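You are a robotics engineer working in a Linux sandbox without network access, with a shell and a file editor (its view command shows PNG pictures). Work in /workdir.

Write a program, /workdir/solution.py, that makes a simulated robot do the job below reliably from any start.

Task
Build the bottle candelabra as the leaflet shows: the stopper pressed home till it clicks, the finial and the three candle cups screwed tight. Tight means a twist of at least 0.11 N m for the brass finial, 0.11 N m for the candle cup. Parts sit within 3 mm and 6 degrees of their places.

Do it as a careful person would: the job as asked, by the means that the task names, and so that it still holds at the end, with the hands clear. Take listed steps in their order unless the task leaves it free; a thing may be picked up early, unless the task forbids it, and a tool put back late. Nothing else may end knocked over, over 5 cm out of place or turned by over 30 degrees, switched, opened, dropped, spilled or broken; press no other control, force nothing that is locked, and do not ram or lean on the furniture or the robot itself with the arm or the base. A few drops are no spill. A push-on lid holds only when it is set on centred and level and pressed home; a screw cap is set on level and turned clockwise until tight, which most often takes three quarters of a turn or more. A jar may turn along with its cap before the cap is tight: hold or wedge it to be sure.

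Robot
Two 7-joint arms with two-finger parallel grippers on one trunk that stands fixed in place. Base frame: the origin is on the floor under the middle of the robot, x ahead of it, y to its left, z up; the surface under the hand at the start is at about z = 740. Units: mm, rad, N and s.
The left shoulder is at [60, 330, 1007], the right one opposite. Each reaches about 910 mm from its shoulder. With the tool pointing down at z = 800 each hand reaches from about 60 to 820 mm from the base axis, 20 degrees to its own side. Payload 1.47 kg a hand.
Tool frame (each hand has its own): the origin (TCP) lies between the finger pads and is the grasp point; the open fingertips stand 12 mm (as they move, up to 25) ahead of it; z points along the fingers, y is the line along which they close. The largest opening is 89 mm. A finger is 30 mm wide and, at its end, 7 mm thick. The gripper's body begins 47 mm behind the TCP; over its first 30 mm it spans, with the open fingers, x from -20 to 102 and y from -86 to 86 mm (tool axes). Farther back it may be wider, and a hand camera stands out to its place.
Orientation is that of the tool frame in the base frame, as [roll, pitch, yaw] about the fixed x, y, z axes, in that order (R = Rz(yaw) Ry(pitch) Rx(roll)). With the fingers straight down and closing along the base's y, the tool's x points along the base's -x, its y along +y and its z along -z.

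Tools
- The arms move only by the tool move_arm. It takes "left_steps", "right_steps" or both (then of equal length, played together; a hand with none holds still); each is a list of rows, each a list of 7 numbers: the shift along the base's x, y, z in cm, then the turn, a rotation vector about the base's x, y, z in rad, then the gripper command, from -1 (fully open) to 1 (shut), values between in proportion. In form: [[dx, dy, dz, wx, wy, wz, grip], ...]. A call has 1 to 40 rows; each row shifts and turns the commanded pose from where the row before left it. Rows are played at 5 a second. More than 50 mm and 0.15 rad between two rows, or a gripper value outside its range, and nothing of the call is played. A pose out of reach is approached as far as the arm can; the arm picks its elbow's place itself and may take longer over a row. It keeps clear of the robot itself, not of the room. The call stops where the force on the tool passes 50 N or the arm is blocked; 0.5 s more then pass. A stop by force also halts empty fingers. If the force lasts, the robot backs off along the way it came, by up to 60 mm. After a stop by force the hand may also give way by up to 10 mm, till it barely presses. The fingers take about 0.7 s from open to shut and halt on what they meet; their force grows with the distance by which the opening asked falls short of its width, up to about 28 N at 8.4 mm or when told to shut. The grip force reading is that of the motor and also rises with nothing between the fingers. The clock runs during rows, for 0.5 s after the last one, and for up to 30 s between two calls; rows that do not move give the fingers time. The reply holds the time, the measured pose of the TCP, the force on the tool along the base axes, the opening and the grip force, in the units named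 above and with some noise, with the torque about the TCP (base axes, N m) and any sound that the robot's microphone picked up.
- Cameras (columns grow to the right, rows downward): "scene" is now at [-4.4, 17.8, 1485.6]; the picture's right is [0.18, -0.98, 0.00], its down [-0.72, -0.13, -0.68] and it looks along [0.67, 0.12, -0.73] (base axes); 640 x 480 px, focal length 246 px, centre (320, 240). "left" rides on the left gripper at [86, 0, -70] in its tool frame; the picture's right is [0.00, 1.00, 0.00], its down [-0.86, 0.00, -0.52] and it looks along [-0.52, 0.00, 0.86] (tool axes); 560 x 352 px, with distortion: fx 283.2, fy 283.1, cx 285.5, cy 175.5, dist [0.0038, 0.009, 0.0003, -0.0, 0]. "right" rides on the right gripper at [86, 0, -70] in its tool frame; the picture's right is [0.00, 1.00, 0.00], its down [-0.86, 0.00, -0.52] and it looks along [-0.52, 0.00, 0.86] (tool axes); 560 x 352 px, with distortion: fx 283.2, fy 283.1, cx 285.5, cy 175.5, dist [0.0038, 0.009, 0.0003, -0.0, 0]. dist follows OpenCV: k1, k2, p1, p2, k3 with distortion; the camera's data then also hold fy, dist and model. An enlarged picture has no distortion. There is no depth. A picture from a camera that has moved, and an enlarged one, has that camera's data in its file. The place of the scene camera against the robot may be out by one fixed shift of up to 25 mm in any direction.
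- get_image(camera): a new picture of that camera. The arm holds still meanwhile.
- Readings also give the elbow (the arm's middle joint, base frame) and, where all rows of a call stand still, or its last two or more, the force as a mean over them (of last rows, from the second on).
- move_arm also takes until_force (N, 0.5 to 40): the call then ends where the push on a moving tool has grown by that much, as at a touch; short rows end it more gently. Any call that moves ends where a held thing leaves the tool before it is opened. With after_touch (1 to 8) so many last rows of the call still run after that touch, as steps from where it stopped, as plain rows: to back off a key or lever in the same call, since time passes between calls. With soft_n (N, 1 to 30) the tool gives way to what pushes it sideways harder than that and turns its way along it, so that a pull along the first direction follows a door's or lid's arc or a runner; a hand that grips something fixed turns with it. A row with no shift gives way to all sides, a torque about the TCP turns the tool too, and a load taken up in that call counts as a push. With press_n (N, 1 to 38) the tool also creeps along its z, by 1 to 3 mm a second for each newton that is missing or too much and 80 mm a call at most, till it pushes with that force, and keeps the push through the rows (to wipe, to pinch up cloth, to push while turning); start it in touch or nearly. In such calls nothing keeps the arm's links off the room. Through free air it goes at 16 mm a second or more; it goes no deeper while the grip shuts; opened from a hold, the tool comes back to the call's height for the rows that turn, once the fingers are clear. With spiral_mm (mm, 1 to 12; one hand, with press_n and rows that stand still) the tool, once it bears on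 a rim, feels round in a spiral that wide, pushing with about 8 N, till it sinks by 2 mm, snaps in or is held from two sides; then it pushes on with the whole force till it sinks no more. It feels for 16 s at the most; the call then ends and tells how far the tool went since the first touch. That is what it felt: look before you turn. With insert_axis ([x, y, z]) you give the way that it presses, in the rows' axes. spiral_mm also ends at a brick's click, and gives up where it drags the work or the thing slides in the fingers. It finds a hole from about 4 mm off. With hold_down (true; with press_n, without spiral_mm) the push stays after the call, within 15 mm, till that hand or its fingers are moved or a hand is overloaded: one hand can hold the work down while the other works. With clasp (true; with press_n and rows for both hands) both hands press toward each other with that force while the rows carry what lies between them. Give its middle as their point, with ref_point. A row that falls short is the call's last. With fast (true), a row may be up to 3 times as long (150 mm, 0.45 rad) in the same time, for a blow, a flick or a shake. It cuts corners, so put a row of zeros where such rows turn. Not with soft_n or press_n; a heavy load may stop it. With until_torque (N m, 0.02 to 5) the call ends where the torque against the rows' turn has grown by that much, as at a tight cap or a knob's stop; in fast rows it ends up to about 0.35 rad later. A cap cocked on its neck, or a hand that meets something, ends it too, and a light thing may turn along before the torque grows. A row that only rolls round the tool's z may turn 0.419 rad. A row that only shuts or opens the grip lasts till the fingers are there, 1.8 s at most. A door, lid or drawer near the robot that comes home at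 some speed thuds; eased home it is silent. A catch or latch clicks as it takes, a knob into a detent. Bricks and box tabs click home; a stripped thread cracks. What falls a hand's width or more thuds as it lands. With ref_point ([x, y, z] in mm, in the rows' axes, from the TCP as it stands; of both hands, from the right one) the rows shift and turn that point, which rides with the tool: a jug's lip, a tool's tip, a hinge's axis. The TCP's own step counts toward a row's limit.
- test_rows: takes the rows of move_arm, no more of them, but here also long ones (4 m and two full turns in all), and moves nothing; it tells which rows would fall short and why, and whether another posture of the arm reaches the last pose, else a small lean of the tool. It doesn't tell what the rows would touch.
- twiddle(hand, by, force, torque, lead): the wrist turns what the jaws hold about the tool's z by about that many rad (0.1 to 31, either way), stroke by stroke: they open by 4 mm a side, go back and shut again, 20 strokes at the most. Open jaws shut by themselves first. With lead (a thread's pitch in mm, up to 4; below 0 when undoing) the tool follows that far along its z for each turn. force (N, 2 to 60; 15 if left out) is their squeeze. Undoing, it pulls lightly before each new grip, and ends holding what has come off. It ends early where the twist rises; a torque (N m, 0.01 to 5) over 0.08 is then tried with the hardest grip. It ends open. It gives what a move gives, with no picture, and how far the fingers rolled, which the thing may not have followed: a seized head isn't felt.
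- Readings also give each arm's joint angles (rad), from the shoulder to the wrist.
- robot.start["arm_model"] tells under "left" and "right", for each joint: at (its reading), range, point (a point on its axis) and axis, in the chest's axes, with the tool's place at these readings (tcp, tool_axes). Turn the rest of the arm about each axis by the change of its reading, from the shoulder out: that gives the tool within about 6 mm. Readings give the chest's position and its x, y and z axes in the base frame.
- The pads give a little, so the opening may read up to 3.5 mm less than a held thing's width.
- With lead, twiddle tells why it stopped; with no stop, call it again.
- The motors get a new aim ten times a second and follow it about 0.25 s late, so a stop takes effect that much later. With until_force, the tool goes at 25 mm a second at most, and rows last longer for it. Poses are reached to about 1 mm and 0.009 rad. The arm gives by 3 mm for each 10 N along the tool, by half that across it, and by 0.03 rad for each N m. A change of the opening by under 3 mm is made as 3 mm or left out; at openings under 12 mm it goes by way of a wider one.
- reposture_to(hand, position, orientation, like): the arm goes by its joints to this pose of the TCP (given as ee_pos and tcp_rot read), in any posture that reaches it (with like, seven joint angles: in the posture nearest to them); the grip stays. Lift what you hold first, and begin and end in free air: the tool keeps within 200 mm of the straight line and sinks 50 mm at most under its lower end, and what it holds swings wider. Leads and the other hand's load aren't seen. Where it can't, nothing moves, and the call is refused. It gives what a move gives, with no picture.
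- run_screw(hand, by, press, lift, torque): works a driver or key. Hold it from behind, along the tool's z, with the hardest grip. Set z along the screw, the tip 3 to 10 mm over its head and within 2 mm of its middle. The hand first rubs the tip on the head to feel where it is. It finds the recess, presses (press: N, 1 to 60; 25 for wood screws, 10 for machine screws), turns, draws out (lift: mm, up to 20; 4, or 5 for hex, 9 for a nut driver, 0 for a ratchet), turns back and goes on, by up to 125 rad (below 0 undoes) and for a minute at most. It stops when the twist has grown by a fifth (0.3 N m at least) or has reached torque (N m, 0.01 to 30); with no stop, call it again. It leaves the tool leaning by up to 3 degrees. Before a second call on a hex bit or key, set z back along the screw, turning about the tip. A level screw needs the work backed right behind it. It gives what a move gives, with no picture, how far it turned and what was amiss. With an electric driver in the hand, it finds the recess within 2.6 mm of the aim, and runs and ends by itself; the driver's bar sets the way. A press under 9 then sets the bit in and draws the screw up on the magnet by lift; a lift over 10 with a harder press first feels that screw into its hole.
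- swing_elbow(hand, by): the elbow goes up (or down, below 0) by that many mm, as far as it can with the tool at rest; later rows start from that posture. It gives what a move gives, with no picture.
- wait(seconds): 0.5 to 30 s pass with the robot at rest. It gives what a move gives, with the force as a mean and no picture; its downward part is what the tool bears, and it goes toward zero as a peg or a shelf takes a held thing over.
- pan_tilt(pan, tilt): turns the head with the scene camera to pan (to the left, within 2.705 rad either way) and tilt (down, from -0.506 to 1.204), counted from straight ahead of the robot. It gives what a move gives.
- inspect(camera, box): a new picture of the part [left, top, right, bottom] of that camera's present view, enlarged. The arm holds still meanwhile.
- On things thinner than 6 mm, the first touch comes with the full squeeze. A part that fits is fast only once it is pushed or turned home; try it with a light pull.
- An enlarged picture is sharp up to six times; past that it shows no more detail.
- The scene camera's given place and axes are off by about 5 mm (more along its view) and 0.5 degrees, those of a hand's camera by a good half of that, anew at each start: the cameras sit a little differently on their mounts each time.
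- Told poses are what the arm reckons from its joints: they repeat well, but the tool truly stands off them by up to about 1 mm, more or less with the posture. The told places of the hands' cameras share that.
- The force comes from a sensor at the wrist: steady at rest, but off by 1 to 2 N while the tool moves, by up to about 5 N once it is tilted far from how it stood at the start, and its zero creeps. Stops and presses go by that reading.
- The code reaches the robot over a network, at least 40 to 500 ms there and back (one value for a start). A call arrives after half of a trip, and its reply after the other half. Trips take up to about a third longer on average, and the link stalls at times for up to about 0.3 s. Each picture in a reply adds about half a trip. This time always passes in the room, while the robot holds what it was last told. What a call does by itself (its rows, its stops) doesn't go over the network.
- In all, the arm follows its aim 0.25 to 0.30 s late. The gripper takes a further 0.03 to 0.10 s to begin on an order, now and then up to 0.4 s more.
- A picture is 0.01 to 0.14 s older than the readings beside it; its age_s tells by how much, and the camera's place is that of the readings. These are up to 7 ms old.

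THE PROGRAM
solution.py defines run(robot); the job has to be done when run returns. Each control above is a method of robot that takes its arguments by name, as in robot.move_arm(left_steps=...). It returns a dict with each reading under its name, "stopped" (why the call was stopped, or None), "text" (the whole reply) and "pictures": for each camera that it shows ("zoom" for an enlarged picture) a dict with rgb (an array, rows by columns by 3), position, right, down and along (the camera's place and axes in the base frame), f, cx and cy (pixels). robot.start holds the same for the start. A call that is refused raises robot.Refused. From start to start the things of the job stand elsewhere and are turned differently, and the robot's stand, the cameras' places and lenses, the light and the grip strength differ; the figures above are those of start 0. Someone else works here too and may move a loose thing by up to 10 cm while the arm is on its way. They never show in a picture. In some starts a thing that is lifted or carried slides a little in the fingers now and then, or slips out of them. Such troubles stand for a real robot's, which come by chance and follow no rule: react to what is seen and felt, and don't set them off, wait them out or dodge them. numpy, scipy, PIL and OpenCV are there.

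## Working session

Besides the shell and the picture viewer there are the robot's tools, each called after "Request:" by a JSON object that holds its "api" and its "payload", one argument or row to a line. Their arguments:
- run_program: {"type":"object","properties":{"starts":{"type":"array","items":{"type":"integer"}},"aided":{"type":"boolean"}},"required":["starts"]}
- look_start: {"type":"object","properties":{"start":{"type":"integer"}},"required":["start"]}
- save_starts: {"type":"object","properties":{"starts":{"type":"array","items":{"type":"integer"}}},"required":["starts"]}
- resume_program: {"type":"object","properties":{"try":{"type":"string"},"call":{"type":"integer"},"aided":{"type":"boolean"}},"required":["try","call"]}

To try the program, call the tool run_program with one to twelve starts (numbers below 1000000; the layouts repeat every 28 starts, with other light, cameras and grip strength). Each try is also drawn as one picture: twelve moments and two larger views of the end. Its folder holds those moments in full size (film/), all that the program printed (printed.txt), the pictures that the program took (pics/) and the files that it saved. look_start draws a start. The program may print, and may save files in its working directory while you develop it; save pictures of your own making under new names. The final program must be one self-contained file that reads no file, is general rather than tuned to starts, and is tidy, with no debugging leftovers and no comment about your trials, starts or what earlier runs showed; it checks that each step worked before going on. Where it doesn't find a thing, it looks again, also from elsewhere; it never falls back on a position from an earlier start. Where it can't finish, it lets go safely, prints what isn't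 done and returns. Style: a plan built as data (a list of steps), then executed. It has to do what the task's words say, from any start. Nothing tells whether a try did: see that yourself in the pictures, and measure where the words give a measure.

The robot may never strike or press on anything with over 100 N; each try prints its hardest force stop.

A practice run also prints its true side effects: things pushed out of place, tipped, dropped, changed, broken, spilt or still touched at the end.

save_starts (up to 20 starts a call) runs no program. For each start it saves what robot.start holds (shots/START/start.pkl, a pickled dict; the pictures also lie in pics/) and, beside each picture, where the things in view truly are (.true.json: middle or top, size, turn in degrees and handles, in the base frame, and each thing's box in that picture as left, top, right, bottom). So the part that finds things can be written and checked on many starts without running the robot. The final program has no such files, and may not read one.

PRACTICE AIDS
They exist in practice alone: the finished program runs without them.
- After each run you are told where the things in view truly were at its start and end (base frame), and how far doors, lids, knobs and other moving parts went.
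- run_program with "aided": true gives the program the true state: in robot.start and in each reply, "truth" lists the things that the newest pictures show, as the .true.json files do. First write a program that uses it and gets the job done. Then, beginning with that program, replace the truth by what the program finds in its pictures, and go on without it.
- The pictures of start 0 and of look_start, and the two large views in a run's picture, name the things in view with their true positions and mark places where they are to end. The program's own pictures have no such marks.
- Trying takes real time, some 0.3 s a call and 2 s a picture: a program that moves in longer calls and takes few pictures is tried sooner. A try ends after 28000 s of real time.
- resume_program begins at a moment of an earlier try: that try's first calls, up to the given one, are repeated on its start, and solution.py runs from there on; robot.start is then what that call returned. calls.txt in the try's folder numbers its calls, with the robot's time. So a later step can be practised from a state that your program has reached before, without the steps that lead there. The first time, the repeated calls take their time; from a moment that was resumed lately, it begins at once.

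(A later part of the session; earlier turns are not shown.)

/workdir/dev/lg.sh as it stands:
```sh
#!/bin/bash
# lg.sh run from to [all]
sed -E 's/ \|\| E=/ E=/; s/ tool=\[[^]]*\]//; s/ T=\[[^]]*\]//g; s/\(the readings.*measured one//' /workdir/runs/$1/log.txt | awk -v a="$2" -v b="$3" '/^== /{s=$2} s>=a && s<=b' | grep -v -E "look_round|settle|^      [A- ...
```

```bash
cd /workdir && dev/lg.sh 031_start0 9 11 | head -100
```

```text
== 9 set pan 1 on its stud (call 157, t 400)
#158 [408] _play l13 p=[680.1 470.1 960.3] e=[0.1 0.1 0.3] az=0.5/0 t=24.8 F=[-0.2 -0.4 0.3] w=88.7  
#160 [414] _play r14 p=[571.4 -70.1 828.4] e=[-0.5 -0.3 -0.0] az=42.1/42 t=41.9 F=[0.9 -0.2 -1.0] w=71.7  
#161 [416] swing_elbow right p=[571.3 -70.3 828.3]
   L25 pick_up PAN m=1.00 p=[575.0 -66.0 747.6] d=[-0.0 0.9 -1.1] lean=0.2 yaw=-0.0 | true [575 -65] z[749 760] yaw 0.0 tilt 0
#163 [418] _play r1 p=[571.7 -68.4 827.4] e=[-0.2 0.4 0.0] az=42.2/42 t=42.6 F=[1.0 -0.4 -1.3] w=71.7  
#164 [419] _play r1 p=[572.2 -69.3 827.3] e=[0.3 -0.5 -0.1] az=42.0/42 t=41.9 F=[0.6 -0.3 -0.9] w=71.7  
#165 [420] _play r1 p=[572.0 -69.1 827.2] e=[0.1 -0.3 -0.2] az=42.1/42 t=41.9 F=[0.9 -0.4 -0.9] w=71.7  
#166 [423] _play r10 p=[571.9 -68.5 777.3] e=[0.0 0.3 -0.1] az=42.2/42 t=42.1 F=[0.6 -0.5 -0.9] w=71.7  
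   L26 pick_up PAN m=0.99 p=[575.2 -65.4 747.4] d=[0.3 0.6 -0.2] lean=0.2 yaw=-0.0 | true [575 -65] z[749 760] yaw 0.0 tilt 0
#168 [426] _play r1 p=[571.6 -68.7 777.5] e=[-0.3 0.1 0.1] az=42.2/42 t=42.1 F=[0.9 0.0 -0.8] w=47.9  
   DROP after row 15 of 22 at [671.8 9.2 1004.0]
#169 [432] _play r18 p=[671.7 9.5 1004.0] e=[-0.1 0.3 -0.0] az=34.2/34 t=41.7 F=[0.8 0.0 -0.8] w=0.0  heard: thud  | true [662 -43] z[749 760] yaw 103.0 tilt 180
   MISHAP the part slipped out of the fingers
#170 [433] _play r1 p=[671.9 9.5 1004.0] e=[0.1 0.3 -0.0] az=34.1/34 t=41.9 F=[0.7 0.0 -0.9] w=24.1  
#171 [437] _play r13 p=[679.4 -399.7 959.8] e=[-0.6 0.3 -0.2] az=-0.1/0 t=24.8 F=[0.6 0.8 -0.7] w=24.1  
#173 [444] _play r15 p=[655.6 14.4 1089.9] e=[-0.8 0.4 0.1] az=62.5/63 t=42.2 F=[0.8 -0.5 -0.5] w=88.7  
#174 [445] swing_elbow right p=[655.6 14.3 1089.8]
   L27 look_over BRACKET m=0.91 p=[685.5 68.1 918.4] d=[0.5 -0.9 -2.4] lean=0.0 yaw=-0.3 | true [685 69] z[920 958] yaw -90.0 tilt 0
#176 [452] _play r5 p=[726.5 14.3 1033.0] e=[0.3 0.1 -0.5] az=59.8/60 t=42.1 F=[0.7 -0.7 -0.7] w=88.7  
   L28 look_over PAN m=0.08 FAIL p=[757.5 67.5 948.9] d=[0.1 -0.2 0.1] lean=0.0 yaw=-0.3 | true [662 -43] z[749 760] yaw 103.0 tilt 180
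#178 [458] _play r10 p=[695.6 68.3 1033.5] e=[0.2 0.2 -0.0] az=-0.4/-0 t=42.1 F=[1.0 0.6 -0.8] w=88.7  
   L29 look_over PAN m=0.09 FAIL p=[757.4 67.7 948.5] d=[-0.0 -0.1 -0.3] lean=0.0 yaw=-0.3 | true [662 -43] z[749 760] yaw 103.0 tilt 180
#180 [466] _play r14 p=[680.0 -399.9 959.7] e=[0.0 0.1 -0.3] az=0.2/0 t=25.2 F=[0.4 0.5 -0.4] w=88.7  
#182 [469] _play l1 p=[679.9 469.8 960.5] e=[-0.2 0.5 0.0] az=0.1/-0 t=24.8 F=[-0.2 -0.6 -0.1] w=88.7  
#187 [476] _play r1 p=[680.0 -399.9 959.6] e=[0.1 0.0 0.0] az=-0.1/-0 t=24.9 F=[0.4 0.6 -0.5] w=88.7  
#192 [516] _play r12 p=[624.1 -98.2 832.8] e=[-0.4 -1.6 -0.5] az=55.3/55 t=41.9 F=[0.8 -1.0 -0.7] w=88.7  
#193 [518] swing_elbow right p=[624.5 -98.5 832.8]
   L30 look_over PAN m=0.94 p=[662.7 -44.3 758.9] d=[3.0 1.3 10.4] lean=179.8 yaw=-179.9 | true [662 -43] z[749 760] yaw 103.0 tilt 180
   SURVEY (S8) cpu 38
      PAN m=1.00 p=[574.6 -144.2 748.7] lean=0 yaw=-0 | true [575 -143] z[749 760] yaw 0.0 tilt 0
      CUP m=1.00 p=[645.9 -146.0 748.6] lean=0 yaw=-0 | true [647 -145] z[749 782] yaw 0.0 tilt 0
      CUP m=1.00 p=[645.0 -77.7 748.6] lean=0 yaw=-0 | true [646 -76] z[749 782] yaw 0.0 tilt 0
      CANDLE m=1.00 p=[723.0 -211.0 748.5] lean=0 yaw=-0 | true [725 -210] z[749 819] yaw 0.0 tilt 0
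      PAN m=0.94 p=[662.7 -44.3 759.5] lean=180 yaw=-180 | true [662 -43] z[749 760] yaw 103.0 tilt 180
#195 [522] _play r5 p=[571.6 -147.3 828.0] e=[-0.3 0.1 -0.4] az=50.0/50 t=42.1 F=[1.1 -0.5 -0.4] w=70.7  
   L31 pick_up PAN m=1.00 p=[575.2 -143.9 747.9] d=[0.6 0.3 -0.8] lean=0.2 yaw=-0.0 | true [575 -143] z[749 760] yaw 0.0 tilt 0
#197 [524] _play r1 p=[572.3 -147.0 826.8] e=[-0.2 0.1 -0.9] az=50.0/50 t=42.1 F=[0.8 -0.3 -0.8] w=70.7  
#198 [525] _play r1 p=[572.6 -146.9 828.3] e=[0.1 0.2 0.6] az=49.4/50 t=42.1 F=[1.1 -0.6 -0.6] w=70.7  
#199 [528] _play r11 p=[572.1 -147.3 777.5] e=[-0.4 -0.2 -0.2] az=50.1/50 t=42.0 F=[0.8 -0.7 -0.8] w=70.7  
   L32 pick_up PAN m=1.00 p=[574.7 -143.6 747.5] d=[-0.5 0.3 -0.4] lean=0.2 yaw=-0.0 | true [575 -143] z[749 760] yaw 0.0 tilt 0
#201 [531] _play r1 p=[572.1 -147.6 777.5] e=[-0.4 -0.5 -0.2] az=50.1/50 t=42.0 F=[0.7 -0.6 -0.8] w=46.9  
#202 [536] _play r21 p=[725.6 49.0 999.5] e=[-0.3 -0.1 -0.3] az=29.9/30 t=42.0 F=[1.0 0.0 -1.1] w=46.9   | true [729 52] z[971 982] yaw -20.0 tilt 0
   L33 line_up PAN m=0.97 p=[729.6 51.2 969.4] d=[0.2 -0.6 -0.0] lean=0.1 yaw=-20.2 | true [729 52] z[971 982] yaw -20.0 tilt 0
   L34 line_up STUD m=0.85 p=[757.3 67.9 918.1] d=[-0.2 0.2 -2.7] lean=0.4 yaw=-0.3 | true [757 69] z[920 958] yaw -90.0 tilt 0
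#205 [540] _play r2 p=[753.1 65.9 997.1] e=[-0.3 -0.1 -0.1] az=29.8/30 t=41.9 F=[1.1 0.0 -1.0] w=46.9   | true [756 69] z[969 980] yaw -20.0 tilt 0
#206 [541] _play r1 p=[753.1 65.7 988.4] e=[-0.3 -0.3 -0.3] az=29.9/30 t=41.9 F=[1.2 -0.1 -0.9] w=46.9   | true [757 69] z[960 971] yaw -20.0 tilt 0
#207 [542] _play r1 p=[753.2 65.7 988.6] e=[-0.2 -0.3 -0.1] az=29.9/30 t=42.0 F=[0.9 0.2 -1.1] w=46.9   | true [757 69] z[960 971] yaw -20.0 tilt 0
#208 [544] _play r1 p=[753.2 65.7 988.6] e=[-0.2 -0.3 -0.1] az=29.9/30 t=42.0 F=[0.8 0.1 -1.2] w=46.9   | true [757 69] z[960 971] yaw -20.0 tilt 0
#209 [545] _play r1 p=[754.1 66.8 988.5] e=[0.7 0.8 -0.2] az=29.4/30 t=41.3 F=[0.8 0.2 -1.0] w=46.9   | true [757 70] z[960 971] yaw -21.0 tilt 1
#210 [547] _play r9 p=[753.6 65.9 977.5] e=[0.2 -0.1 1.3] az=29.9/30 t=42.1 F=[1.2 0.4 -0.5] w=46.9   | true [757 69] z[949 960] yaw -20.0 tilt 0
#211 [549] _play r1 p=[753.2 65.8 976.3] e=[-0.2 -0.2 0.1] az=30.0/30 t=42.0 F=[0.9 0.1 -0.5] w=70.7  
   L35 set_on PAN m=0.99 p=[757.0 68.1 947.1] d=[-0.6 -0.1 -0.3] lean=0.0 yaw=-20.2 | true [757 69] z[949 960] yaw -20.0 tilt 0
== 10 set pan 2 on its stud (call 212, t 549)
#213 [555] _play r18 p=[570.0 -222.4 829.4] e=[-0.2 0.4 0.8] az=12.1/12 t=42.0 F=[1.1 0.8 -0.5] w=70.7  
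   L36 pick_up PAN m=0.07 FAIL p=[574.1 -223.7 748.9] d=[-0.2 -1.7 0.0] lean=0.1 yaw=-0.0 | true [581 -145] z[749 760] yaw 5.0 tilt 0
   MISHAP the pan is not where it was seen
#215 [561] _play r9 p=[679.0 -400.3 960.5] e=[-1.0 -0.3 0.5] az=0.1/0 t=25.4 F=[0.6 0.6 -0.6] w=70.7  
#217 [567] _play r15 p=[656.8 13.5 1090.1] e=[0.0 0.4 0.3] az=62.1/62 t=42.3 F=[0.8 -1.1 -0.8] w=88.7  
   L37 look_over BRACKET m=0.92 p=[685.5 67.9 918.5] d=[0.0 -0.2 -2.3] lean=0.1 yaw=-0.3 | true [685 69] z[920 958] yaw -90.0 tilt 0
#219 [577] _play r13 p=[680.5 -400.1 959.9] e=[0.5 -0.1 -0.1] az=0.1/0 t=25.2 F=[0.8 0.7 -0.6] w=88.7  
#221 [579] _play l1 p=[680.0 470.1 960.0] e=[-0.6 -0.3 -0.3] az=-0.0/-0 t=25.1 F=[-0.1 -0.4 0.1] w=88.7  
#226 [586] _play r1 p=[680.5 -399.9 960.1] e=[0.0 0.1 0.0] az=0.1/0 t=25.3 F=[0.8 0.6 -0.9] w=88.7  
#231 [626] _play r11 p=[627.0 -93.1 832.8] e=[0.3 -1.1 -0.7] az=55.6/56 t=41.8 F=[0.6 -0.3 -0.8] w=88.7  
#232 [628] swing_elbow right p=[626.7 -92.1 832.9]
   L38 look_over PAN m=0.96 p=[662.2 -43.7 758.4] d=[0.6 -2.9 9.7] lean=179.8 yaw=180.0 | true [662 -43] z[749 760] yaw 103.0 tilt 180
   SURVEY (S12) cpu 44
      PAN m=1.00 p=[581.1 -146.2 748.8] lean=0 yaw=0 | true [581 -145] z[749 760] yaw 5.0 tilt 0
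      CUP m=1.00 p=[646.3 -78.0 748.7] lean=0 yaw=-0 | true [646 -76] z[749 782] yaw 0.0 tilt 0
      PAN m=0.96 p=[662.2 -43.7 759.5] lean=180 yaw=180 | true [662 -43] z[749 760] yaw 103.0 tilt 180
#234 [638] _play r22 p=[577.8 -149.3 828.7] e=[0.1 -0.8 0.2] az=34.4/34 t=42.0 F=[1.0 0.0 -0.9] w=70.7  
#235 [640] swing_elbow right p=[577.7 -149.6 828.4]
   L39 pick_up PAN m=1.00 p=[580.2 -145.7 747.7] d=[-0.9 0.4 -1.0] lean=0.2 yaw=0.0 | true [581 -145] z[749 760] yaw 5.0 tilt 0
#237 [642] _play r1 p=[577.6 -147.8 827.5] e=[0.8 0.3 0.0] az=34.5/34 t=41.9 F=[0.8 0.1 -0.6] w=70.7  
#238 [643] _play r1 p=[576.1 -148.0 827.3] e=[-0.7 0.1 -0.2] az=34.4/34 t=42.2 F=[1.1 0.2 -0.9] w=70.7  
#239 [644] _play r1 p=[576.5 -148.0 827.2] e=[-0.3 0.1 -0.3] az=34.4/34 t=42.0 F=[0.4 0.0 -1.1] w=70.7  
#240 [645] _play r1 p=[577.1 -148.3 827.7] e=[0.3 -0.2 0.2] az=34.4/34 t=42.0 F=[1.0 0.0 -1.2] w=70.7  
#241 [648] _play r11 p=[576.7 -147.9 777.7] e=[-0.1 0.2 0.2] az=34.4/34 t=42.0 F=[1.0 0.1 -1.0] w=70.7  
   L40 pick_up PAN m=1.00 p=[580.3 -145.4 747.3] d=[0.1 0.4 -0.5] lean=0.2 yaw=0.0 | true [581 -145] z[749 760] yaw 5.0 tilt 0
#243 [651] _play r1 p=[576.6 -147.9 777.8] e=[-0.2 0.2 0.3] az=34.4/34 t=42.0 F=[1.0 0.2 -0.9] w=47.3  
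#244 [656] _play r16 p=[621.3 108.5 1000.3] e=[0.3 0.5 -0.1] az=37.9/38 t=41.8 F=[0.7 -0.2 -1.1] w=47.3   | true [624 112] z[972 983] yaw 9.0 tilt 0
   L41 line_up PAN m=0.97 p=[624.7 111.2 969.7] d=[-0.1 -0.0 0.0] lean=0.4 yaw=3.5 | true [624 112] z[971 983] yaw 9.0 tilt 0
   L42 line_up STUD m=0.88 p=[649.6 130.9 918.1] d=[-0.2 0.5 -2.7] lean=0.5 yaw=-0.3 | true [649 131] z[920 958] yaw -90.0 tilt 0
#247 [660] _play r2 p=[646.5 128.3 998.0] e=[0.3 -0.1 0.4] az=37.9/38 t=42.1 F=[0.7 -0.1 -1.0] w=47.3   | true [650 132] z[969 980] yaw 9.0 tilt 0
#248 [661] _play r1 p=[646.1 128.8 989.3] e=[-0.1 0.4 0.2] az=38.0/38 t=42.1 F=[0.9 -0.1 -1.0] w=47.3   | true [649 132] z[961 972] yaw 9.0 tilt 0
#249 [662] _play r1 p=[646.3 128.6 989.3] e=[0.1 0.2 0.2] az=37.9/38 t=42.4 F=[0.7 -0.1 -1.1] w=47.3   | true [649 132] z[961 972] yaw 9.0 tilt 1
#250 [664] _play r9 p=[646.4 127.9 977.6] e=[0.2 -0.5 1.0] az=37.9/38 t=42.2 F=[1.0 0.2 0.4] w=47.3   | true [650 132] z[949 960] yaw 9.0 tilt 0
#251 [666] _play r1 p=[646.4 127.8 976.2] e=[0.2 -0.6 -0.4] az=37.9/38 t=41.7 F=[1.1 -0.2 -1.3] w=71.1  
   L43 set_on PAN m=0.98 p=[649.6 130.6 946.7] d=[-0.4 -0.0 -0.3] lean=0.2 yaw=3.5 | true [649 132] z[949 960] yaw 9.0 tilt 0
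== 11 set pan 3 on its stud (call 252, t 666)
#253 [680] _play r25 p=[653.7 -57.0 824.1] e=[0.3 -0.5 0.2] az=55.5/55 t=67.9 F=[1.3 -1.0 -0.4] w=59.2  
#254 [682] swing_elbow right p=[653.6 -57.4 824.6]
   L44 pick_up PAN m=0.94 p=[662.5 -43.4 758.5] d=[0.2 0.2 -1.0] lean=179.9 yaw=180.0 | true [662 -43] z[749 760] yaw 103.0 tilt 180
#256 [684] _play r1 p=[653.3 -56.4 821.9] e=[-0.3 -0.1 -0.9] az=55.4/55 t=67.8 F=[1.2 -1.3 -0.6] w=59.2  
#257 [685] _play r1 p=[653.4 -56.3 823.0] e=[-0.2 -0.0 0.2] az=55.4/55 t=68.2 F=[1.0 -0.9 -0.5] w=59.2  
#258 [688] _play r11 p=[654.7 -55.2 775.9] e=[1.1 1.1 3.1] az=55.5/55 t=67.7 F=[0.4 -0.8 3.8] w=59.2  
   MISHAP something is in the way to the pan
#259 [693] _play r15 p=[681.0 -399.3 960.1] e=[1.0 0.7 0.1] az=0.2/0 t=25.0 F=[0.8 0.8 -0.7] w=59.2  
#260 [694] swing_elbow right p=[680.7 -399.4 959.6]
#262 [701] _play r15 p=[656.6 13.8 1089.3] e=[-0.2 0.8 -0.5] az=62.6/62 t=42.0 F=[0.9 -0.8 -0.9] w=88.7  
```

```bash
cd /workdir && wc -l src/* && cat src/00_head.py src/30_hands.py src/40_kit.py
```

```text
   38 src/00_head.py
   90 src/10_shapes.py
   35 src/11_parts.py
  223 src/20_vision.py
   59 src/22_search.py
   40 src/28_arm.py
  265 src/30_hands.py
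   63 src/40_kit.py
  285 src/50_bench.py
  204 src/55_handling.py
  211 src/60_job.py
   45 src/70_plan.py
 1558 total
"""Builds the bottle candelabra of the leaflet.

Every part is a turned body of known profile. It is found by laying that
profile's edges over a picture, first in a coarse search and then in a
least-squares fit. PLAN, at the end of the file, lists the steps.
Units are mm, degrees, N and N m unless a name says otherwise.
"""
from dataclasses import dataclass, field, replace
from itertools import islice, product

import cv2
import numpy as np
from scipy.ndimage import maximum_filter1d
from scipy.spatial.transform import Rotation

UP = np.array([0.0, 0.0, 1.0])


def heading(azimuth):
    return np.stack([np.cos(np.radians(azimuth)), np.sin(np.radians(azimuth)), 0.0 * azimuth], -1)


def unit(v):
    return v / np.maximum(np.linalg.norm(v, axis=-1, keepdims=True), 1e-9)


def turn(axis, degrees):
    return Rotation.from_rotvec(np.radians(degrees) * unit(np.asarray(axis, float))).as_matrix()


def level(v):
    return np.array([v[0], v[1], 0.0])


def wrap(degrees, period=360.0):
    return (degrees + period / 2) % period - period / 2




# ---------------------------------------------------------------- the hands

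SHOULDERS = {"left": np.array([60.0, 330.0, 1007.0]), "right": np.array([60.0, -330.0, 1007.0])}
AZIMUTH_RANGES = {"left": (-180, 120), "right": (-120, 180)}
WRIST_BACK, WRIST_REACH = 247.0, 712.0
SOME_ROLL, MOST_ROLL = 0.5, 1.3                     # of the upper arm, rad
WIDE_OPEN, SHUT = 89.0, 0.0
ROW_SHIFT, ROW_TURN, CALL_ROWS = 40.0, 7.8, 40
CAMERA_PLACE = np.array([86.0, 0.0, -70.0])
CAMERA_AXES = unit(np.array([[0, 1, 0], [-0.856, 0, -0.517], [-0.517, 0, 0.856]]))
PICTURE_SIZE = np.array([560.0, 352.0])
FOCAL_LENGTH = 283.0
FINGERTIP_BOX = [90, 130, 480, 352]
HAND_BLOCKS = [((-20, -86, -77), (20, 86, -47)), ((20, -25, -100), (110, 25, -50)), ((-42, -42, -280), (42, 42, -85))]


class Mishap(Exception):
    """A step did not go as it should; it may be tried again."""


@dataclass(eq=False)
class Pose:
    """A tool pose with level jaws: the camera's side faces azimuth, and the fingers swing that way by tilt."""
    p: np.ndarray
    azimuth: float
    tilt: float

    @property
    def R(self):
        return turn(UP, self.azimuth) @ turn([0, -1, 0], self.tilt) @ np.diag([1.0, -1.0, -1.0])

    def shifted(self, shift):
        return replace(self, p=self.p + shift)

    def no_lower_than(self, height):
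        return self.shifted(max(height - self.p[2], 0) * UP)

    def swung_to(self, azimuth, about):
        return Pose(about + turn(UP, azimuth - self.azimuth) @ (self.p - about), azimuth, self.tilt)


def line(start, end, row_shift=ROW_SHIFT):
    """The poses, one for each row, that lead straight from start to end."""
    swing, tip = end.azimuth - start.azimuth, end.tilt - start.tilt
    count = int(np.ceil(max(np.linalg.norm(end.p - start.p) / row_shift, np.hypot(swing, tip) / ROW_TURN)))
    return [Pose(start.p + k * (end.p - start.p), start.azimuth + k * swing, start.tilt + k * tip)
            for k in np.arange(1, count + 1) / max(count, 1)]


def helix(start, azimuth, about, pitch=0.0):
    """The poses that swing start round the upright through about, as a screw of that pitch would."""
    count = int(np.ceil(abs(azimuth - start.azimuth) / ROW_TURN))
    return [start.swung_to(a, about).shifted(pitch * (a - start.azimuth) / 360 * UP)
            for a in np.linspace(start.azimuth, azimuth, count + 1)[1:]]


def upright_tilt(held):
    """The tilt at which a body, given in the tool frame, stands upright."""
    return float(np.degrees(np.arctan2(held.axis[0], -held.axis[2])))


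def hand_points(opening):
    """Points all over a hand, in the tool frame."""
    fingers = [(block.low, block.high, 8) for block in finger_blocks(np.zeros(3), np.eye(3), opening)]
    points = []
    for low, high, spacing in fingers + [(*block, 22) for block in HAND_BLOCKS]:
        ticks = [np.linspace(a, b, int((b - a) / spacing) + 2) for a, b in zip(low, high)]
        grid = np.stack(np.meshgrid(*ticks), -1).reshape(-1, 3)
        points.append(grid[((grid == low) | (grid == high)).sum(1) >= 2])
    return np.concatenate(points)


class Hand:
    """One arm with its gripper and camera. held is the body that it carries, in the tool frame."""

    def __init__(self, robot, readings, side):
        self.robot, self.readings, self.side = robot, readings, side
        self.arm = Arm(readings["arm_model"][side], np.array(readings["chest position"]))
        self.camera = CAMERA_PLACE, CAMERA_AXES
        self.opening, self.held = WIDE_OPEN, None
        self.aim = self.sent = None
        self.sync()

    def read(self, name):
        return np.array(self.readings[f"{self.side}_{name}"], float)

    @property
    def frame(self):
        return self.read("ee_pos"), Rotation.from_euler("xyz", self.read("tcp_rot")).as_matrix()

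    @property
    def width(self):
        return float(self.read("width"))

    @property
    def push(self):
        """The upward force on the tool."""
        return float(self.read("ft_force")[2])

    @property
    def roll(self):
        """How far the upper arm is rolled away from having the elbow on top."""
        return abs(self.read("joint angles")[2])

    @property
    def load(self):
        return self.held.out_of(*self.frame)

    @property
    def heard(self):
        return " ".join(row for row in self.readings["text"].splitlines() if row.startswith("heard"))

    def twist(self, about):
        """The torque against a clockwise turn round the upright through about."""
        return float((self.read("torque") + np.cross(self.frame[0] - about, self.read("ft_force")) / 1000)[2])

    def bearing(self, point):
        return float(np.degrees(np.arctan2(*(point - SHOULDERS[self.side])[1::-1])))

    def reaches(self, pose):
        low, high = AZIMUTH_RANGES[self.side]
        wrist = pose.p - WRIST_BACK * pose.R[:, 2]
        handy = abs(pose.tilt) < 5 or abs(pose.azimuth - self.bearing(pose.p)) <= 100
        return handy and low <= pose.azimuth <= high and np.linalg.norm(wrist - SHOULDERS[self.side]) <= WRIST_REACH

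    def routes(self, goal):
        """Lists of poses that lead to goal: the direct one first, then some with a stop on the way."""
        yield [self.aim, goal]
        for share, back, swing, tilt in product((0.5, 1, 0), (0, 110), (0, 35, -35), (15, 42)):
            p = self.aim.p + share * (goal.p - self.aim.p)
            stop = Pose(p - back * heading(self.bearing(p)), self.bearing(p) + swing, tilt)
            if self.reaches(stop.shifted(40 * UP)):
                yield [self.aim, stop, goal]

    def strain(self, poses):
        return self.arm.strain(self.read("joint angles"), poses)

    def sync(self):
        """Takes the measured pose as the one that further rows start from."""
        p, R = self.sent = self.frame
        middle = np.mean(AZIMUTH_RANGES[self.side])
        azimuth = middle + wrap(np.degrees(np.arctan2(R[0, 1], -R[1, 1])) - middle)
        self.aim = Pose(p, azimuth, np.degrees(np.arctan2(R[2, 0], -R[2, 2])))

    def row_for(self, item):
        """The row to a pose, or to an opening. Rows are played rounded, so each makes up for the last one's rest."""
        shift, twist = np.zeros(3), np.zeros(3)
        if isinstance(item, Pose):
            p, R = self.sent
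            shift = np.round((item.p - p) / 10, 2)
            twist = np.round(Rotation.from_matrix(item.R @ R.T).as_rotvec(), 3)
            self.aim, self.sent = item, (p + 10 * shift, Rotation.from_rotvec(twist).as_matrix() @ R)
        else:
            self.opening = item
        return [float(x) for x in (*shift, *twist, 1 - 2 * self.opening / WIDE_OPEN)]

    def call(self, tool, **arguments):
        try:
            self.readings.update(tool(**arguments))
        except self.robot.Refused as refusal:
            self.sync()
            raise Mishap(f"a call was refused: {refusal}") from refusal

    def reposture(self, pose):
        """Goes to pose with the elbow on top: there it is clear of the room, and no joint is near its end."""
        self.call(self.robot.reposture_to, hand=self.side, position=pose.p.tolist(),
                  orientation=Rotation.from_matrix(pose.R).as_euler("xyz").tolist(), like=ELBOW_UP)
        self.sync()
        if self.roll > MOST_ROLL:
            raise Mishap(f"the {self.side} elbow does not come up")

    def raise_elbow(self):
        """Brings the elbow back on top while the tool stays where it is."""
        if self.roll > SOME_ROLL:
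            self.call(self.robot.swing_elbow, hand=self.side, by=200)
            self.sync()

    def play(self, items, **guard):
        """Plays poses and openings in turn; tells whether the guard (until_force, until_torque) ended them."""
        for first in range(0, len(items), CALL_ROWS):
            rows = [self.row_for(item) for item in items[first:first + CALL_ROWS]]
            self.call(self.robot.move_arm, **{f"{self.side}_steps": rows}, **guard)
            stopped, missed = self.readings["stopped"], np.linalg.norm(self.frame[0] - self.aim.p)
            if stopped or (missed > 4 and np.linalg.norm(self.read("ft_force")) < 6):
                self.sync()
            if self.held and self.width < 3:
                self.held = None
                raise Mishap("the part slipped out of the fingers")
            if stopped and guard:
                return True
            if stopped or missed > 35:
                raise Mishap(f"the {self.side} hand did not get there: {stopped or 'out of reach'}")
        return False

    def move(self, pose, row_shift=ROW_SHIFT, **guard):
        return self.play(line(self.aim, pose, row_shift), **guard)

    def lift(self, height, row_shift=ROW_SHIFT, **guard):
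        return self.move(self.aim.shifted(height * UP), row_shift, **guard)

    def settle(self, pose):
        """Moves till the measured pose is the one asked: the joints stick a little."""
        self.move(pose)
        for _ in range(3):
            self.sync()
            if np.linalg.norm(level(pose.p - self.aim.p)) < 0.3 and abs(pose.p[2] - self.aim.p[2]) < 0.7:
                return
            self.move(pose)
        self.sync()

    def ease(self):
        """Takes back what the tool pushes or pulls with."""
        self.move(replace(self.aim, p=self.frame[0]))

    def descend(self, pose, row_shift, force):
        """Goes down to pose unless something bears against the tool; tells how far short it ended."""
        while self.move(pose, row_shift, until_force=force):
            before = self.aim.p[2]
            if self.move(pose, row_shift / 2, until_force=force) and before - self.aim.p[2] < 1.5:
                break
        return self.frame[0][2] - pose.p[2]

    def open(self, opening):
        self.held = None
        self.play([opening])

    def view(self, box, with_fingers=True):
        self.call(self.robot.inspect, camera=self.side, box=[float(x) for x in box])
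        p, R = self.frame
        screens = finger_blocks(p, R, self.width) if with_fingers else ()
        return View(self.readings["pictures"]["zoom"], p + R @ self.camera[0], self.camera[1] @ R.T, screens)

    def look_at(self, body, margin):
        """An enlarged view that holds the body and so much round it."""
        p, R = self.frame
        hoops = body.shape.hoops
        local = ((body.p + hoops[:, :3] @ body.R.T - p) @ R - self.camera[0]) @ self.camera[1].T
        scale = FOCAL_LENGTH / np.maximum(local[:, 2:], 20)
        pixels, radii = PICTURE_SIZE / 2 + scale * local[:, :2], scale * (hoops[:, 6:] + margin)
        low, high = np.clip([(pixels - radii).min(0), (pixels + radii).max(0)], 0, PICTURE_SIZE)
        half = PICTURE_SIZE / 2 * np.clip(((high - low + 16) / PICTURE_SIZE).max(), 1 / 6, 1)
        centre = np.clip((low + high) / 2, half, PICTURE_SIZE - half)
        return self.view([*(centre - half), *(centre + half)])

    def calibrate(self):
        """Finds how the camera truly sits on the hand, from where it sees the open fingertips."""
        self.open(WIDE_OPEN)
        view = self.view(FINGERTIP_BOX, with_fingers=False)
        tips = best_fit(view, Body(fingertips(self.width), *self.frame), (3, 3, 0.3, 0.3), start=5)
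        if tips.match < 0.8:
            raise Mishap(f"the {self.side} camera does not see its fingertips")
        self.camera = (view.eye - tips.p) @ tips.R, view.axes @ tips.R

    def discs(self, pose, opening):
        """Like Body.discs, for the hand and its load at that pose."""
        points = pose.p + hand_points(opening) @ pose.R.T
        discs = np.c_[points[:, :2], np.zeros(len(points)), points[:, 2], points[:, 2]]
        return np.r_[discs, self.held.out_of(pose.p, pose.R).discs()] if self.held else discs

    def pose_with_load_at(self, point, azimuth):
        """The pose at which the load stands upright with the middle of its bottom at point."""
        pose = Pose(point, azimuth, upright_tilt(self.held))
        return pose.shifted(-pose.R @ self.held.p)


# ---------------------------------------------------------------- the kit

@dataclass(eq=False)
class Kind:
    """How a part looks and how it is handled."""
    name: str
    colour: tuple           # least and most hue, saturation and value
    side: str               # the hand that fits it
    width: float            # between the pads
    grip: float             # height of the fingertips over its bottom
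    leans: tuple = ()       # the leans in which it may lie after a fall
    waist: float = 0.0      # like grip, for when it lies
    swing: float = -37.0    # the hand's azimuth, counted from the shoulder's bearing
    tilt: float = 0.0
    before: float = 0.0     # how far before its axis it is gripped
    raised: float = 0.0     # how high its holder keeps it over the board
    sunk: float = 0.0       # how much of it the holder hides


@dataclass(eq=False)
class Place:
    """Where a part belongs, in the frame of the part that takes it."""
    shape: Shape
    on: str
    seat: float             # the height of its bottom in the end
    play: float = 0.0       # how much higher it rests before it is pressed or screwed home
    thread: bool = False
    aside: tuple = (0.0, 0.0)


IRON = (-180, 0, 0), (180, 0.6, 0.42)
BRASS = (26, 0.62, 0.15), (62, 1, 1)
RED = (-15, 0.5, 0.1), (14, 1, 1)
TIN = (-180, 0, 0.3), (180, 0.7, 1)
GAUDY = (-180, 0.3, 0), (180, 1, 1)
KINDS = {
    FOOT: Kind("foot", IRON, "left", 150, 0),
    BOTTLE: Kind("bottle", GAUDY, "left", 26.9, 132, (90,), waist=62),
    STOPPER: Kind("stopper", BRASS, "left", 29.6, 24.5, (71, 90, 119), waist=18, raised=2.4, sunk=21),
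    BRACKET: Kind("bracket", IRON, "left", 6.7, -1.5, before=34, raised=8.4),
    FINIAL: Kind("finial", BRASS, "left", 21.5, 4.0, (90, 116), waist=-1),
    PAN: Kind("pan", TIN, "right", 47.2, 2.7, (80, 180), waist=-10, swing=0, tilt=42),
    CUP: Kind("cup", BRASS, "right", 25.5, 14.4, (88, 74, 180), waist=8, swing=35, tilt=42),
    CANDLE: Kind("candle", RED, "right", 18.7, 35, (90,), waist=25, swing=0, tilt=42, sunk=15),
}
HOLDERS = {shape: Shape(lathe((0, 0, 0), (radius, 0, 0), (radius, height, 0), (0, height, 0)))
           for shape, radius, height in ((STOPPER, 30, 23), (BRACKET, 13, 8), (CANDLE, 33, 15))}
ARMS = 1, 2, 3
PLACES = {
    "bottle": Place(BOTTLE, "foot", 10.4),
    "stopper": Place(STOPPER, "bottle", 128, play=1.5),
    "bracket": Place(BRACKET, "stopper", 33.8),
    "finial": Place(FINIAL, "stopper", 49.8, play=6, thread=True),
    **{f"stud {n}": Place(STUD, "bracket", 0, aside=ARM * heading(120 * (n - 1))[:2]) for n in ARMS},
    **{f"pan {n}": Place(PAN, f"stud {n}", 28) for n in ARMS},
    **{f"cup {n}": Place(CUP, f"stud {n}", 30.2, play=6.5, thread=True) for n in ARMS},
    **{f"candle {n}": Place(CANDLE, f"cup {n}", 13.6) for n in ARMS},
}
TABLE_TOP, BOARD_TOP = 740.0, 748.6
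FLANGE_TOP = 33.8
PITCH = 1.0
```

```bash
cd /workdir && cat src/50_bench.py
```

```text
# ---------------------------------------------------------------- the bench: what is where, and moving about in it

RESTS = {"left": Pose(np.array([680.0, 470.0, 960.0]), 0, 25), "right": Pose(np.array([680.0, -400.0, 960.0]), 0, 25)}
LOOKOUTS = [
    {"left": Pose(np.array([485.0, 230.0, 1030.0]), 0, 42), "right": Pose(np.array([485.0, -130.0, 1030.0]), 0, 42)},
    {"left": Pose(np.array([620.0, 360.0, 1030.0]), -25, 50), "right": Pose(np.array([620.0, -240.0, 1030.0]), 25, 50)},
    {"left": Pose(np.array([380.0, 260.0, 1000.0]), 0, 42), "right": Pose(np.array([380.0, -160.0, 1000.0]), 0, 42)},
]
LOOKOUT_BOXES = [0, 0, 340, 214], [220, 0, 560, 214]
SEEN, CONFIRMED, SURE = 0.56, 0.68, 0.8
NEAR_LOOKS = 4
LOOSE_SLACK, FALLEN_SLACK, HELD_SLACK = (5, 1, 1, 5), (5, 6, 8, 10), (2, 2, 3, 3)
FITTED_SLACK, SEATED_SLACK = (3, 0.7, 1.5, 3), (3, 2, 0.4, 3)
CLEARANCE, HOLDER_CLEARANCE = 10.0, 45.0
BELLY = 55.0
SWINGS = 0, 30, -30


def way_out(azimuth):
    """From a hold on the bottle to a place clear of the bracket."""
    return 35 * UP - 125 * heading(azimuth)


def bends(heights):
    """Where a string, drawn taut over this row of heights, begins, bends and ends."""
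    places = [0]
    while len(ahead := heights[places[-1] + 1:]):
        slopes = (ahead - heights[places[-1]]) / np.arange(1, len(ahead) + 1)
        places.append(places[-1] + 1 + np.flatnonzero(slopes > slopes.max() - 0.05)[-1])
    return places


def resting_poses(shape, fallen):
    """The ways in which the shape may stand ready on the board, or lie on it after a fall."""
    kind, poses = KINDS[shape], []
    for lean in (0, *kind.leans) if fallen else (0,):
        yaws = range(0, 120, 6) if shape is BRACKET else range(0, 360, 15) if lean % 180 else [0]
        for yaw in yaws:
            body = Body(shape, np.zeros(3), turn(UP, yaw) @ turn([0, 1, 0], lean))
            poses.append(body.resting_on(BOARD_TOP + (0 if fallen else kind.raised)))
    return poses


def grounded(part):
    """The part set on the table or on the board, unless it clearly rests on something higher."""
    if part.lowest > BOARD_TOP + 4:
        return part
    return part.resting_on(min(TABLE_TOP, BOARD_TOP, key=lambda top: abs(top - part.lowest)))


def covers(body, point):
    discs = body.discs()
    return (np.linalg.norm(discs[:, :2] - point[:2], axis=1) - discs[:, 2]).min() < 7


def holder(part):
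    """What may hide the lower end of a part that stands ready."""
    sunk = KINDS[part.shape].sunk
    return [Block(part.p, np.eye(3), (-20, -20, -5), (20, 20, sunk))] if sunk and part.stands else []


class Bench:
    """The two hands and what they know: the loose parts, and the candelabra as far as it is built."""

    def __init__(self, robot):
        readings = dict(robot.start)
        self.hands = {side: Hand(robot, readings, side) for side in SHOULDERS}
        self.loose, self.homes, self.begun, self.built = [], [], set(), []
        self.anchors, self.steadier, self.stale, self.setbacks = {}, None, True, 0

    @property
    def swing(self):
        """After a setback the hand comes from a little to the side."""
        return SWINGS[self.setbacks % len(SWINGS)]

    def other(self, hand):
        return next(other for other in self.hands.values() if other is not hand)

    def body(self, name):
        """Where that part of the candelabra is, or is to be."""
        if name in self.anchors:
            return self.anchors[name]
        place = PLACES[name]
        base = self.body(place.on)
        return Body(place.shape, np.array([*place.aside, place.seat])).out_of(base.p, base.R)

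    def anchor(self, name, seen):
        """Reckons the parts on top of this one from where it was seen."""
        height = self.body(name).p[2] if name in PLACES else BOARD_TOP
        yaw = wrap(seen.yaw, 120) if seen.shape is BRACKET else 0
        self.anchors[name] = Body(seen.shape, level(seen.middle) + height * UP, turn(UP, yaw))

    def bodies(self, but=None):
        """All that is known to be on the bench, except what stands where but does."""
        known = [self.body(name) for name in self.built] + self.loose
        return [body for body in known if not (but and body.shape is but.shape and distance(body, but) < 15)]

    def obstacles(self, hand, but):
        """Like bodies, with the parts' holders. An empty hand also shuns each place that a part may have got to."""
        holders = [Body(HOLDERS[home.shape], level(home.p) + BOARD_TOP * UP) for home in self.homes
                   if home.shape in HOLDERS and not (but and but.stands and distance(home, but) < 12)]
        unsure = [self.body(name) for name in self.begun if name not in self.built and not hand.held]
        return self.bodies(but) + holders + unsure

    def wanted(self, shape):
        """How many parts of that shape are neither built in nor found."""
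        unbuilt = sum(place.shape is shape for name, place in PLACES.items() if name not in self.built)
        return unbuilt - sum(body.shape is shape for body in self.loose)

    # -- seeing

    def locate(self, hand, guess, slack, reach=4.0, variants=()):
        """The body as the hand's camera sees it within about reach of the guess or a variant; None if it isn't."""
        others = [body for body in self.bodies(but=guess) if distance(body, guess) < 170]
        if guess.shape is STUD:
            others = [body for body in others if body.shape is not BRACKET]
        if hand.held and hand.held.shape is not guess.shape:
            others.append(hand.load)
        if slack is LOOSE_SLACK:
            others += holder(guess)
        view = hand.look_at(guess, reach + 2)
        if variants:
            guess = max((guess, *variants), key=lambda body: fit(view, body, slack, others, reach).match)
        body = best_fit(view, guess, slack, others, reach)
        return body if body.match >= SEEN else None

    def look_over(self, hand, guess, slack, reach, variants, swing):
        """Like locate, from a place over the guess."""
        self.park(self.other(hand))
        azimuth = hand.bearing(guess.p) + swing
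        height = guess.discs()[:, 4].max() + 50 + guess.shape.radius
        pose = Pose(level(guess.middle) + height * UP - 62 * heading(azimuth), azimuth, 42)
        pose = pose.no_lower_than(self.headroom(hand, pose, WIDE_OPEN, 2 * CLEARANCE))
        if not hand.reaches(pose):
            return None
        self.approach(hand, pose, WIDE_OPEN)
        return self.locate(hand, guess, slack, reach, variants)

    def sightings(self, views, shape, fallen=False):
        """What looks like that shape in the views."""
        found, poses = [], resting_poses(shape, fallen)
        slack = FALLEN_SLACK if fallen else LOOSE_SLACK
        for view in views:
            centre = view.ground_point(BOARD_TOP)
            for guess in search(view, poses, KINDS[shape].colour, centre, 330, self.wanted(shape) + 2):
                found.append(best_fit(view, guess, slack, holder(guess), start=max(3.0, shape.radius / 15)))
        return [body for body in found if body.match >= SEEN]

    def look_round(self, lookouts):
        for hand in self.hands.values():
            self.park(hand)
        views = []
        for side, hand in self.hands.items():
            hand.open(WIDE_OPEN)
            hand.reposture(lookouts[side])
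            views += [hand.view(box) for box in LOOKOUT_BOXES]
            hand.reposture(RESTS[side])
        return views

    def survey(self):
        """Finds the foot and the loose parts; while any is missing, from further lookouts too."""
        self.loose = []
        for lookouts in LOOKOUTS:
            views = self.look_round(lookouts)
            if "bottle" not in self.built:
                feet = apart(self.sightings(views, FOOT), 0)
                if not feet:
                    continue
                self.anchor("foot", feet[0])
                self.built = ["foot"]
            for view in views:
                view.screens += [self.body(name) for name in self.built]
            for fallen in (False, True):
                self.admit([body for shape in KINDS if self.wanted(shape) for body in self.sightings(views, shape, fallen)])
            if not any(map(self.wanted, KINDS)):
                break
        if not self.built:
            raise Mishap("the foot is not to be seen")
        self.homes, self.stale = self.homes or list(self.loose), False

    def admit(self, sightings):
        """Counts the best sightings as loose parts. One that is unclear or has strayed is first seen from near."""
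        refuted = []
        for body in sorted(sightings, key=lambda body: (not self.trusts(body), -body.match)):
            taken = self.loose + [other for other in refuted if other.shape is body.shape]
            if not self.wanted(body.shape) or any(covers(other, body.middle) for other in taken):
                continue
            if self.trusts(body):
                self.loose.append(body)
            elif len(refuted) < NEAR_LOOKS:
                hand = min(self.hands.values(), key=lambda hand: abs(hand.bearing(body.p)))
                seen = self.look_over(hand, body, FALLEN_SLACK, 8, [body.flipped()], self.swing)
                if seen and seen.match >= CONFIRMED - 0.02 * self.setbacks:
                    self.loose.append(grounded(seen))
                else:
                    refuted.append(body)

    def trusts(self, body):
        at_home = not self.homes or any(home.shape is body.shape and distance(home, body) < 12 for home in self.homes)
        return at_home and body.stands and body.match >= SURE

    # -- moving

    def headroom(self, hand, pose, opening, clearance, but=None):
        """The least height at which the tool, otherwise posed like this, is so far clear of all that is known."""
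        own = hand.discs(pose, opening)
        height = -np.inf
        for body in self.obstacles(hand, but):
            if np.linalg.norm(level(body.p - pose.p)) < 360:
                discs = body.discs()
                gaps = np.linalg.norm(own[:, None, :2] - discs[:, :2], axis=2) - own[:, None, 2] - discs[:, 2]
                height = max(height, np.where(gaps < clearance, discs[:, 4] - own[:, None, 3], -np.inf).max())
        return pose.p[2] + height + clearance

    def corners(self, hand, stops, opening, but):
        """The corners of the lowest way over these stops that is clear of all that is known."""
        path, turns = stops[:1], []
        for stop in stops[1:]:
            path += line(path[-1], stop, 12)
            turns.append(len(path) - 1)
        needs = [max(self.headroom(hand, pose, opening, CLEARANCE, but),
                     pose.p[2] + BOARD_TOP + HOLDER_CLEARANCE - hand.discs(pose, opening)[:, 3].min()) for pose in path]
        heights = np.maximum(maximum_filter1d(needs, 3), [pose.p[2] for pose in path])
        peaks = bends(heights)
        return [path[k].no_lower_than(np.interp(k, peaks, heights[peaks])) for k in sorted({*peaks, *turns})]

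    def travel(self, hand, goal, opening=None, but=None):
        """Goes up, over all in the way and down to goal; by a detour if the direct way would strain the arm.

        The opening is taken once the hand is up.
        """
        self.release_bottle(hand)
        widest = hand.width if hand.held else max(hand.opening, opening or 0)
        ways = []
        for stops in hand.routes(goal):
            corners = self.corners(hand, stops, widest, but)
            rise = line(hand.aim, corners[0], 25)
            rest = [pose for a, b in zip(corners, corners[1:]) for pose in line(a, b) + [b]] + line(corners[-1], goal, 25)
            ways.append((hand.strain(rise + rest), rise, rest))
            if ways[-1][0] <= 1:
                break
        _, rise, rest = min(ways, key=lambda way: way[0])
        jaws = [] if opening in (None, hand.opening) else [opening]
        hand.play(rise + rise[-1:] + jaws + rest + rest[-1:])

    def approach(self, hand, goal, opening=None, but=None):
        """Like travel, but ends with the elbow on top. If that doesn't come up, the arm sets out anew from its rest."""
        self.travel(hand, goal, opening, but)
        hand.raise_elbow()
        if hand.roll > MOST_ROLL:
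            self.park(hand)
            self.travel(hand, goal, opening, but)
            hand.raise_elbow()

    def steady(self, hand):
        """Holds the bottle, coming in between two of the bracket's arms."""
        if self.steadier is hand:
            return
        azimuth = self.body("bracket").yaw
        self.travel(hand, Pose(self.body("bottle").at(BELLY) + way_out(azimuth), azimuth, 75), WIDE_OPEN)
        bottle = self.locate(hand, self.body("bottle"), FITTED_SLACK)
        if not bottle:
            raise Mishap("the bottle is not to be seen in the foot")
        self.steadier = hand
        hold = Pose(bottle.at(BELLY) - 3 * heading(azimuth), azimuth, 75)
        hand.move(hold, 20)
        hand.settle(hold)
        hand.play([SHUT])
        if abs(hand.width - 2 * BOTTLE.radius) > 5:
            raise Mishap("the hand does not hold the bottle")

    def release_bottle(self, hand):
        if self.steadier is hand:
            hand.open(WIDE_OPEN)
            self.steadier = None
            hand.move(hand.aim.shifted(way_out(hand.aim.azimuth)), 20)

    def park(self, hand):
        """Takes the hand out of the other one's way."""
        if np.linalg.norm(hand.aim.p - RESTS[hand.side].p) > 10:
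            self.travel(hand, RESTS[hand.side])
            hand.raise_elbow()
            hand.reposture(RESTS[hand.side])
```

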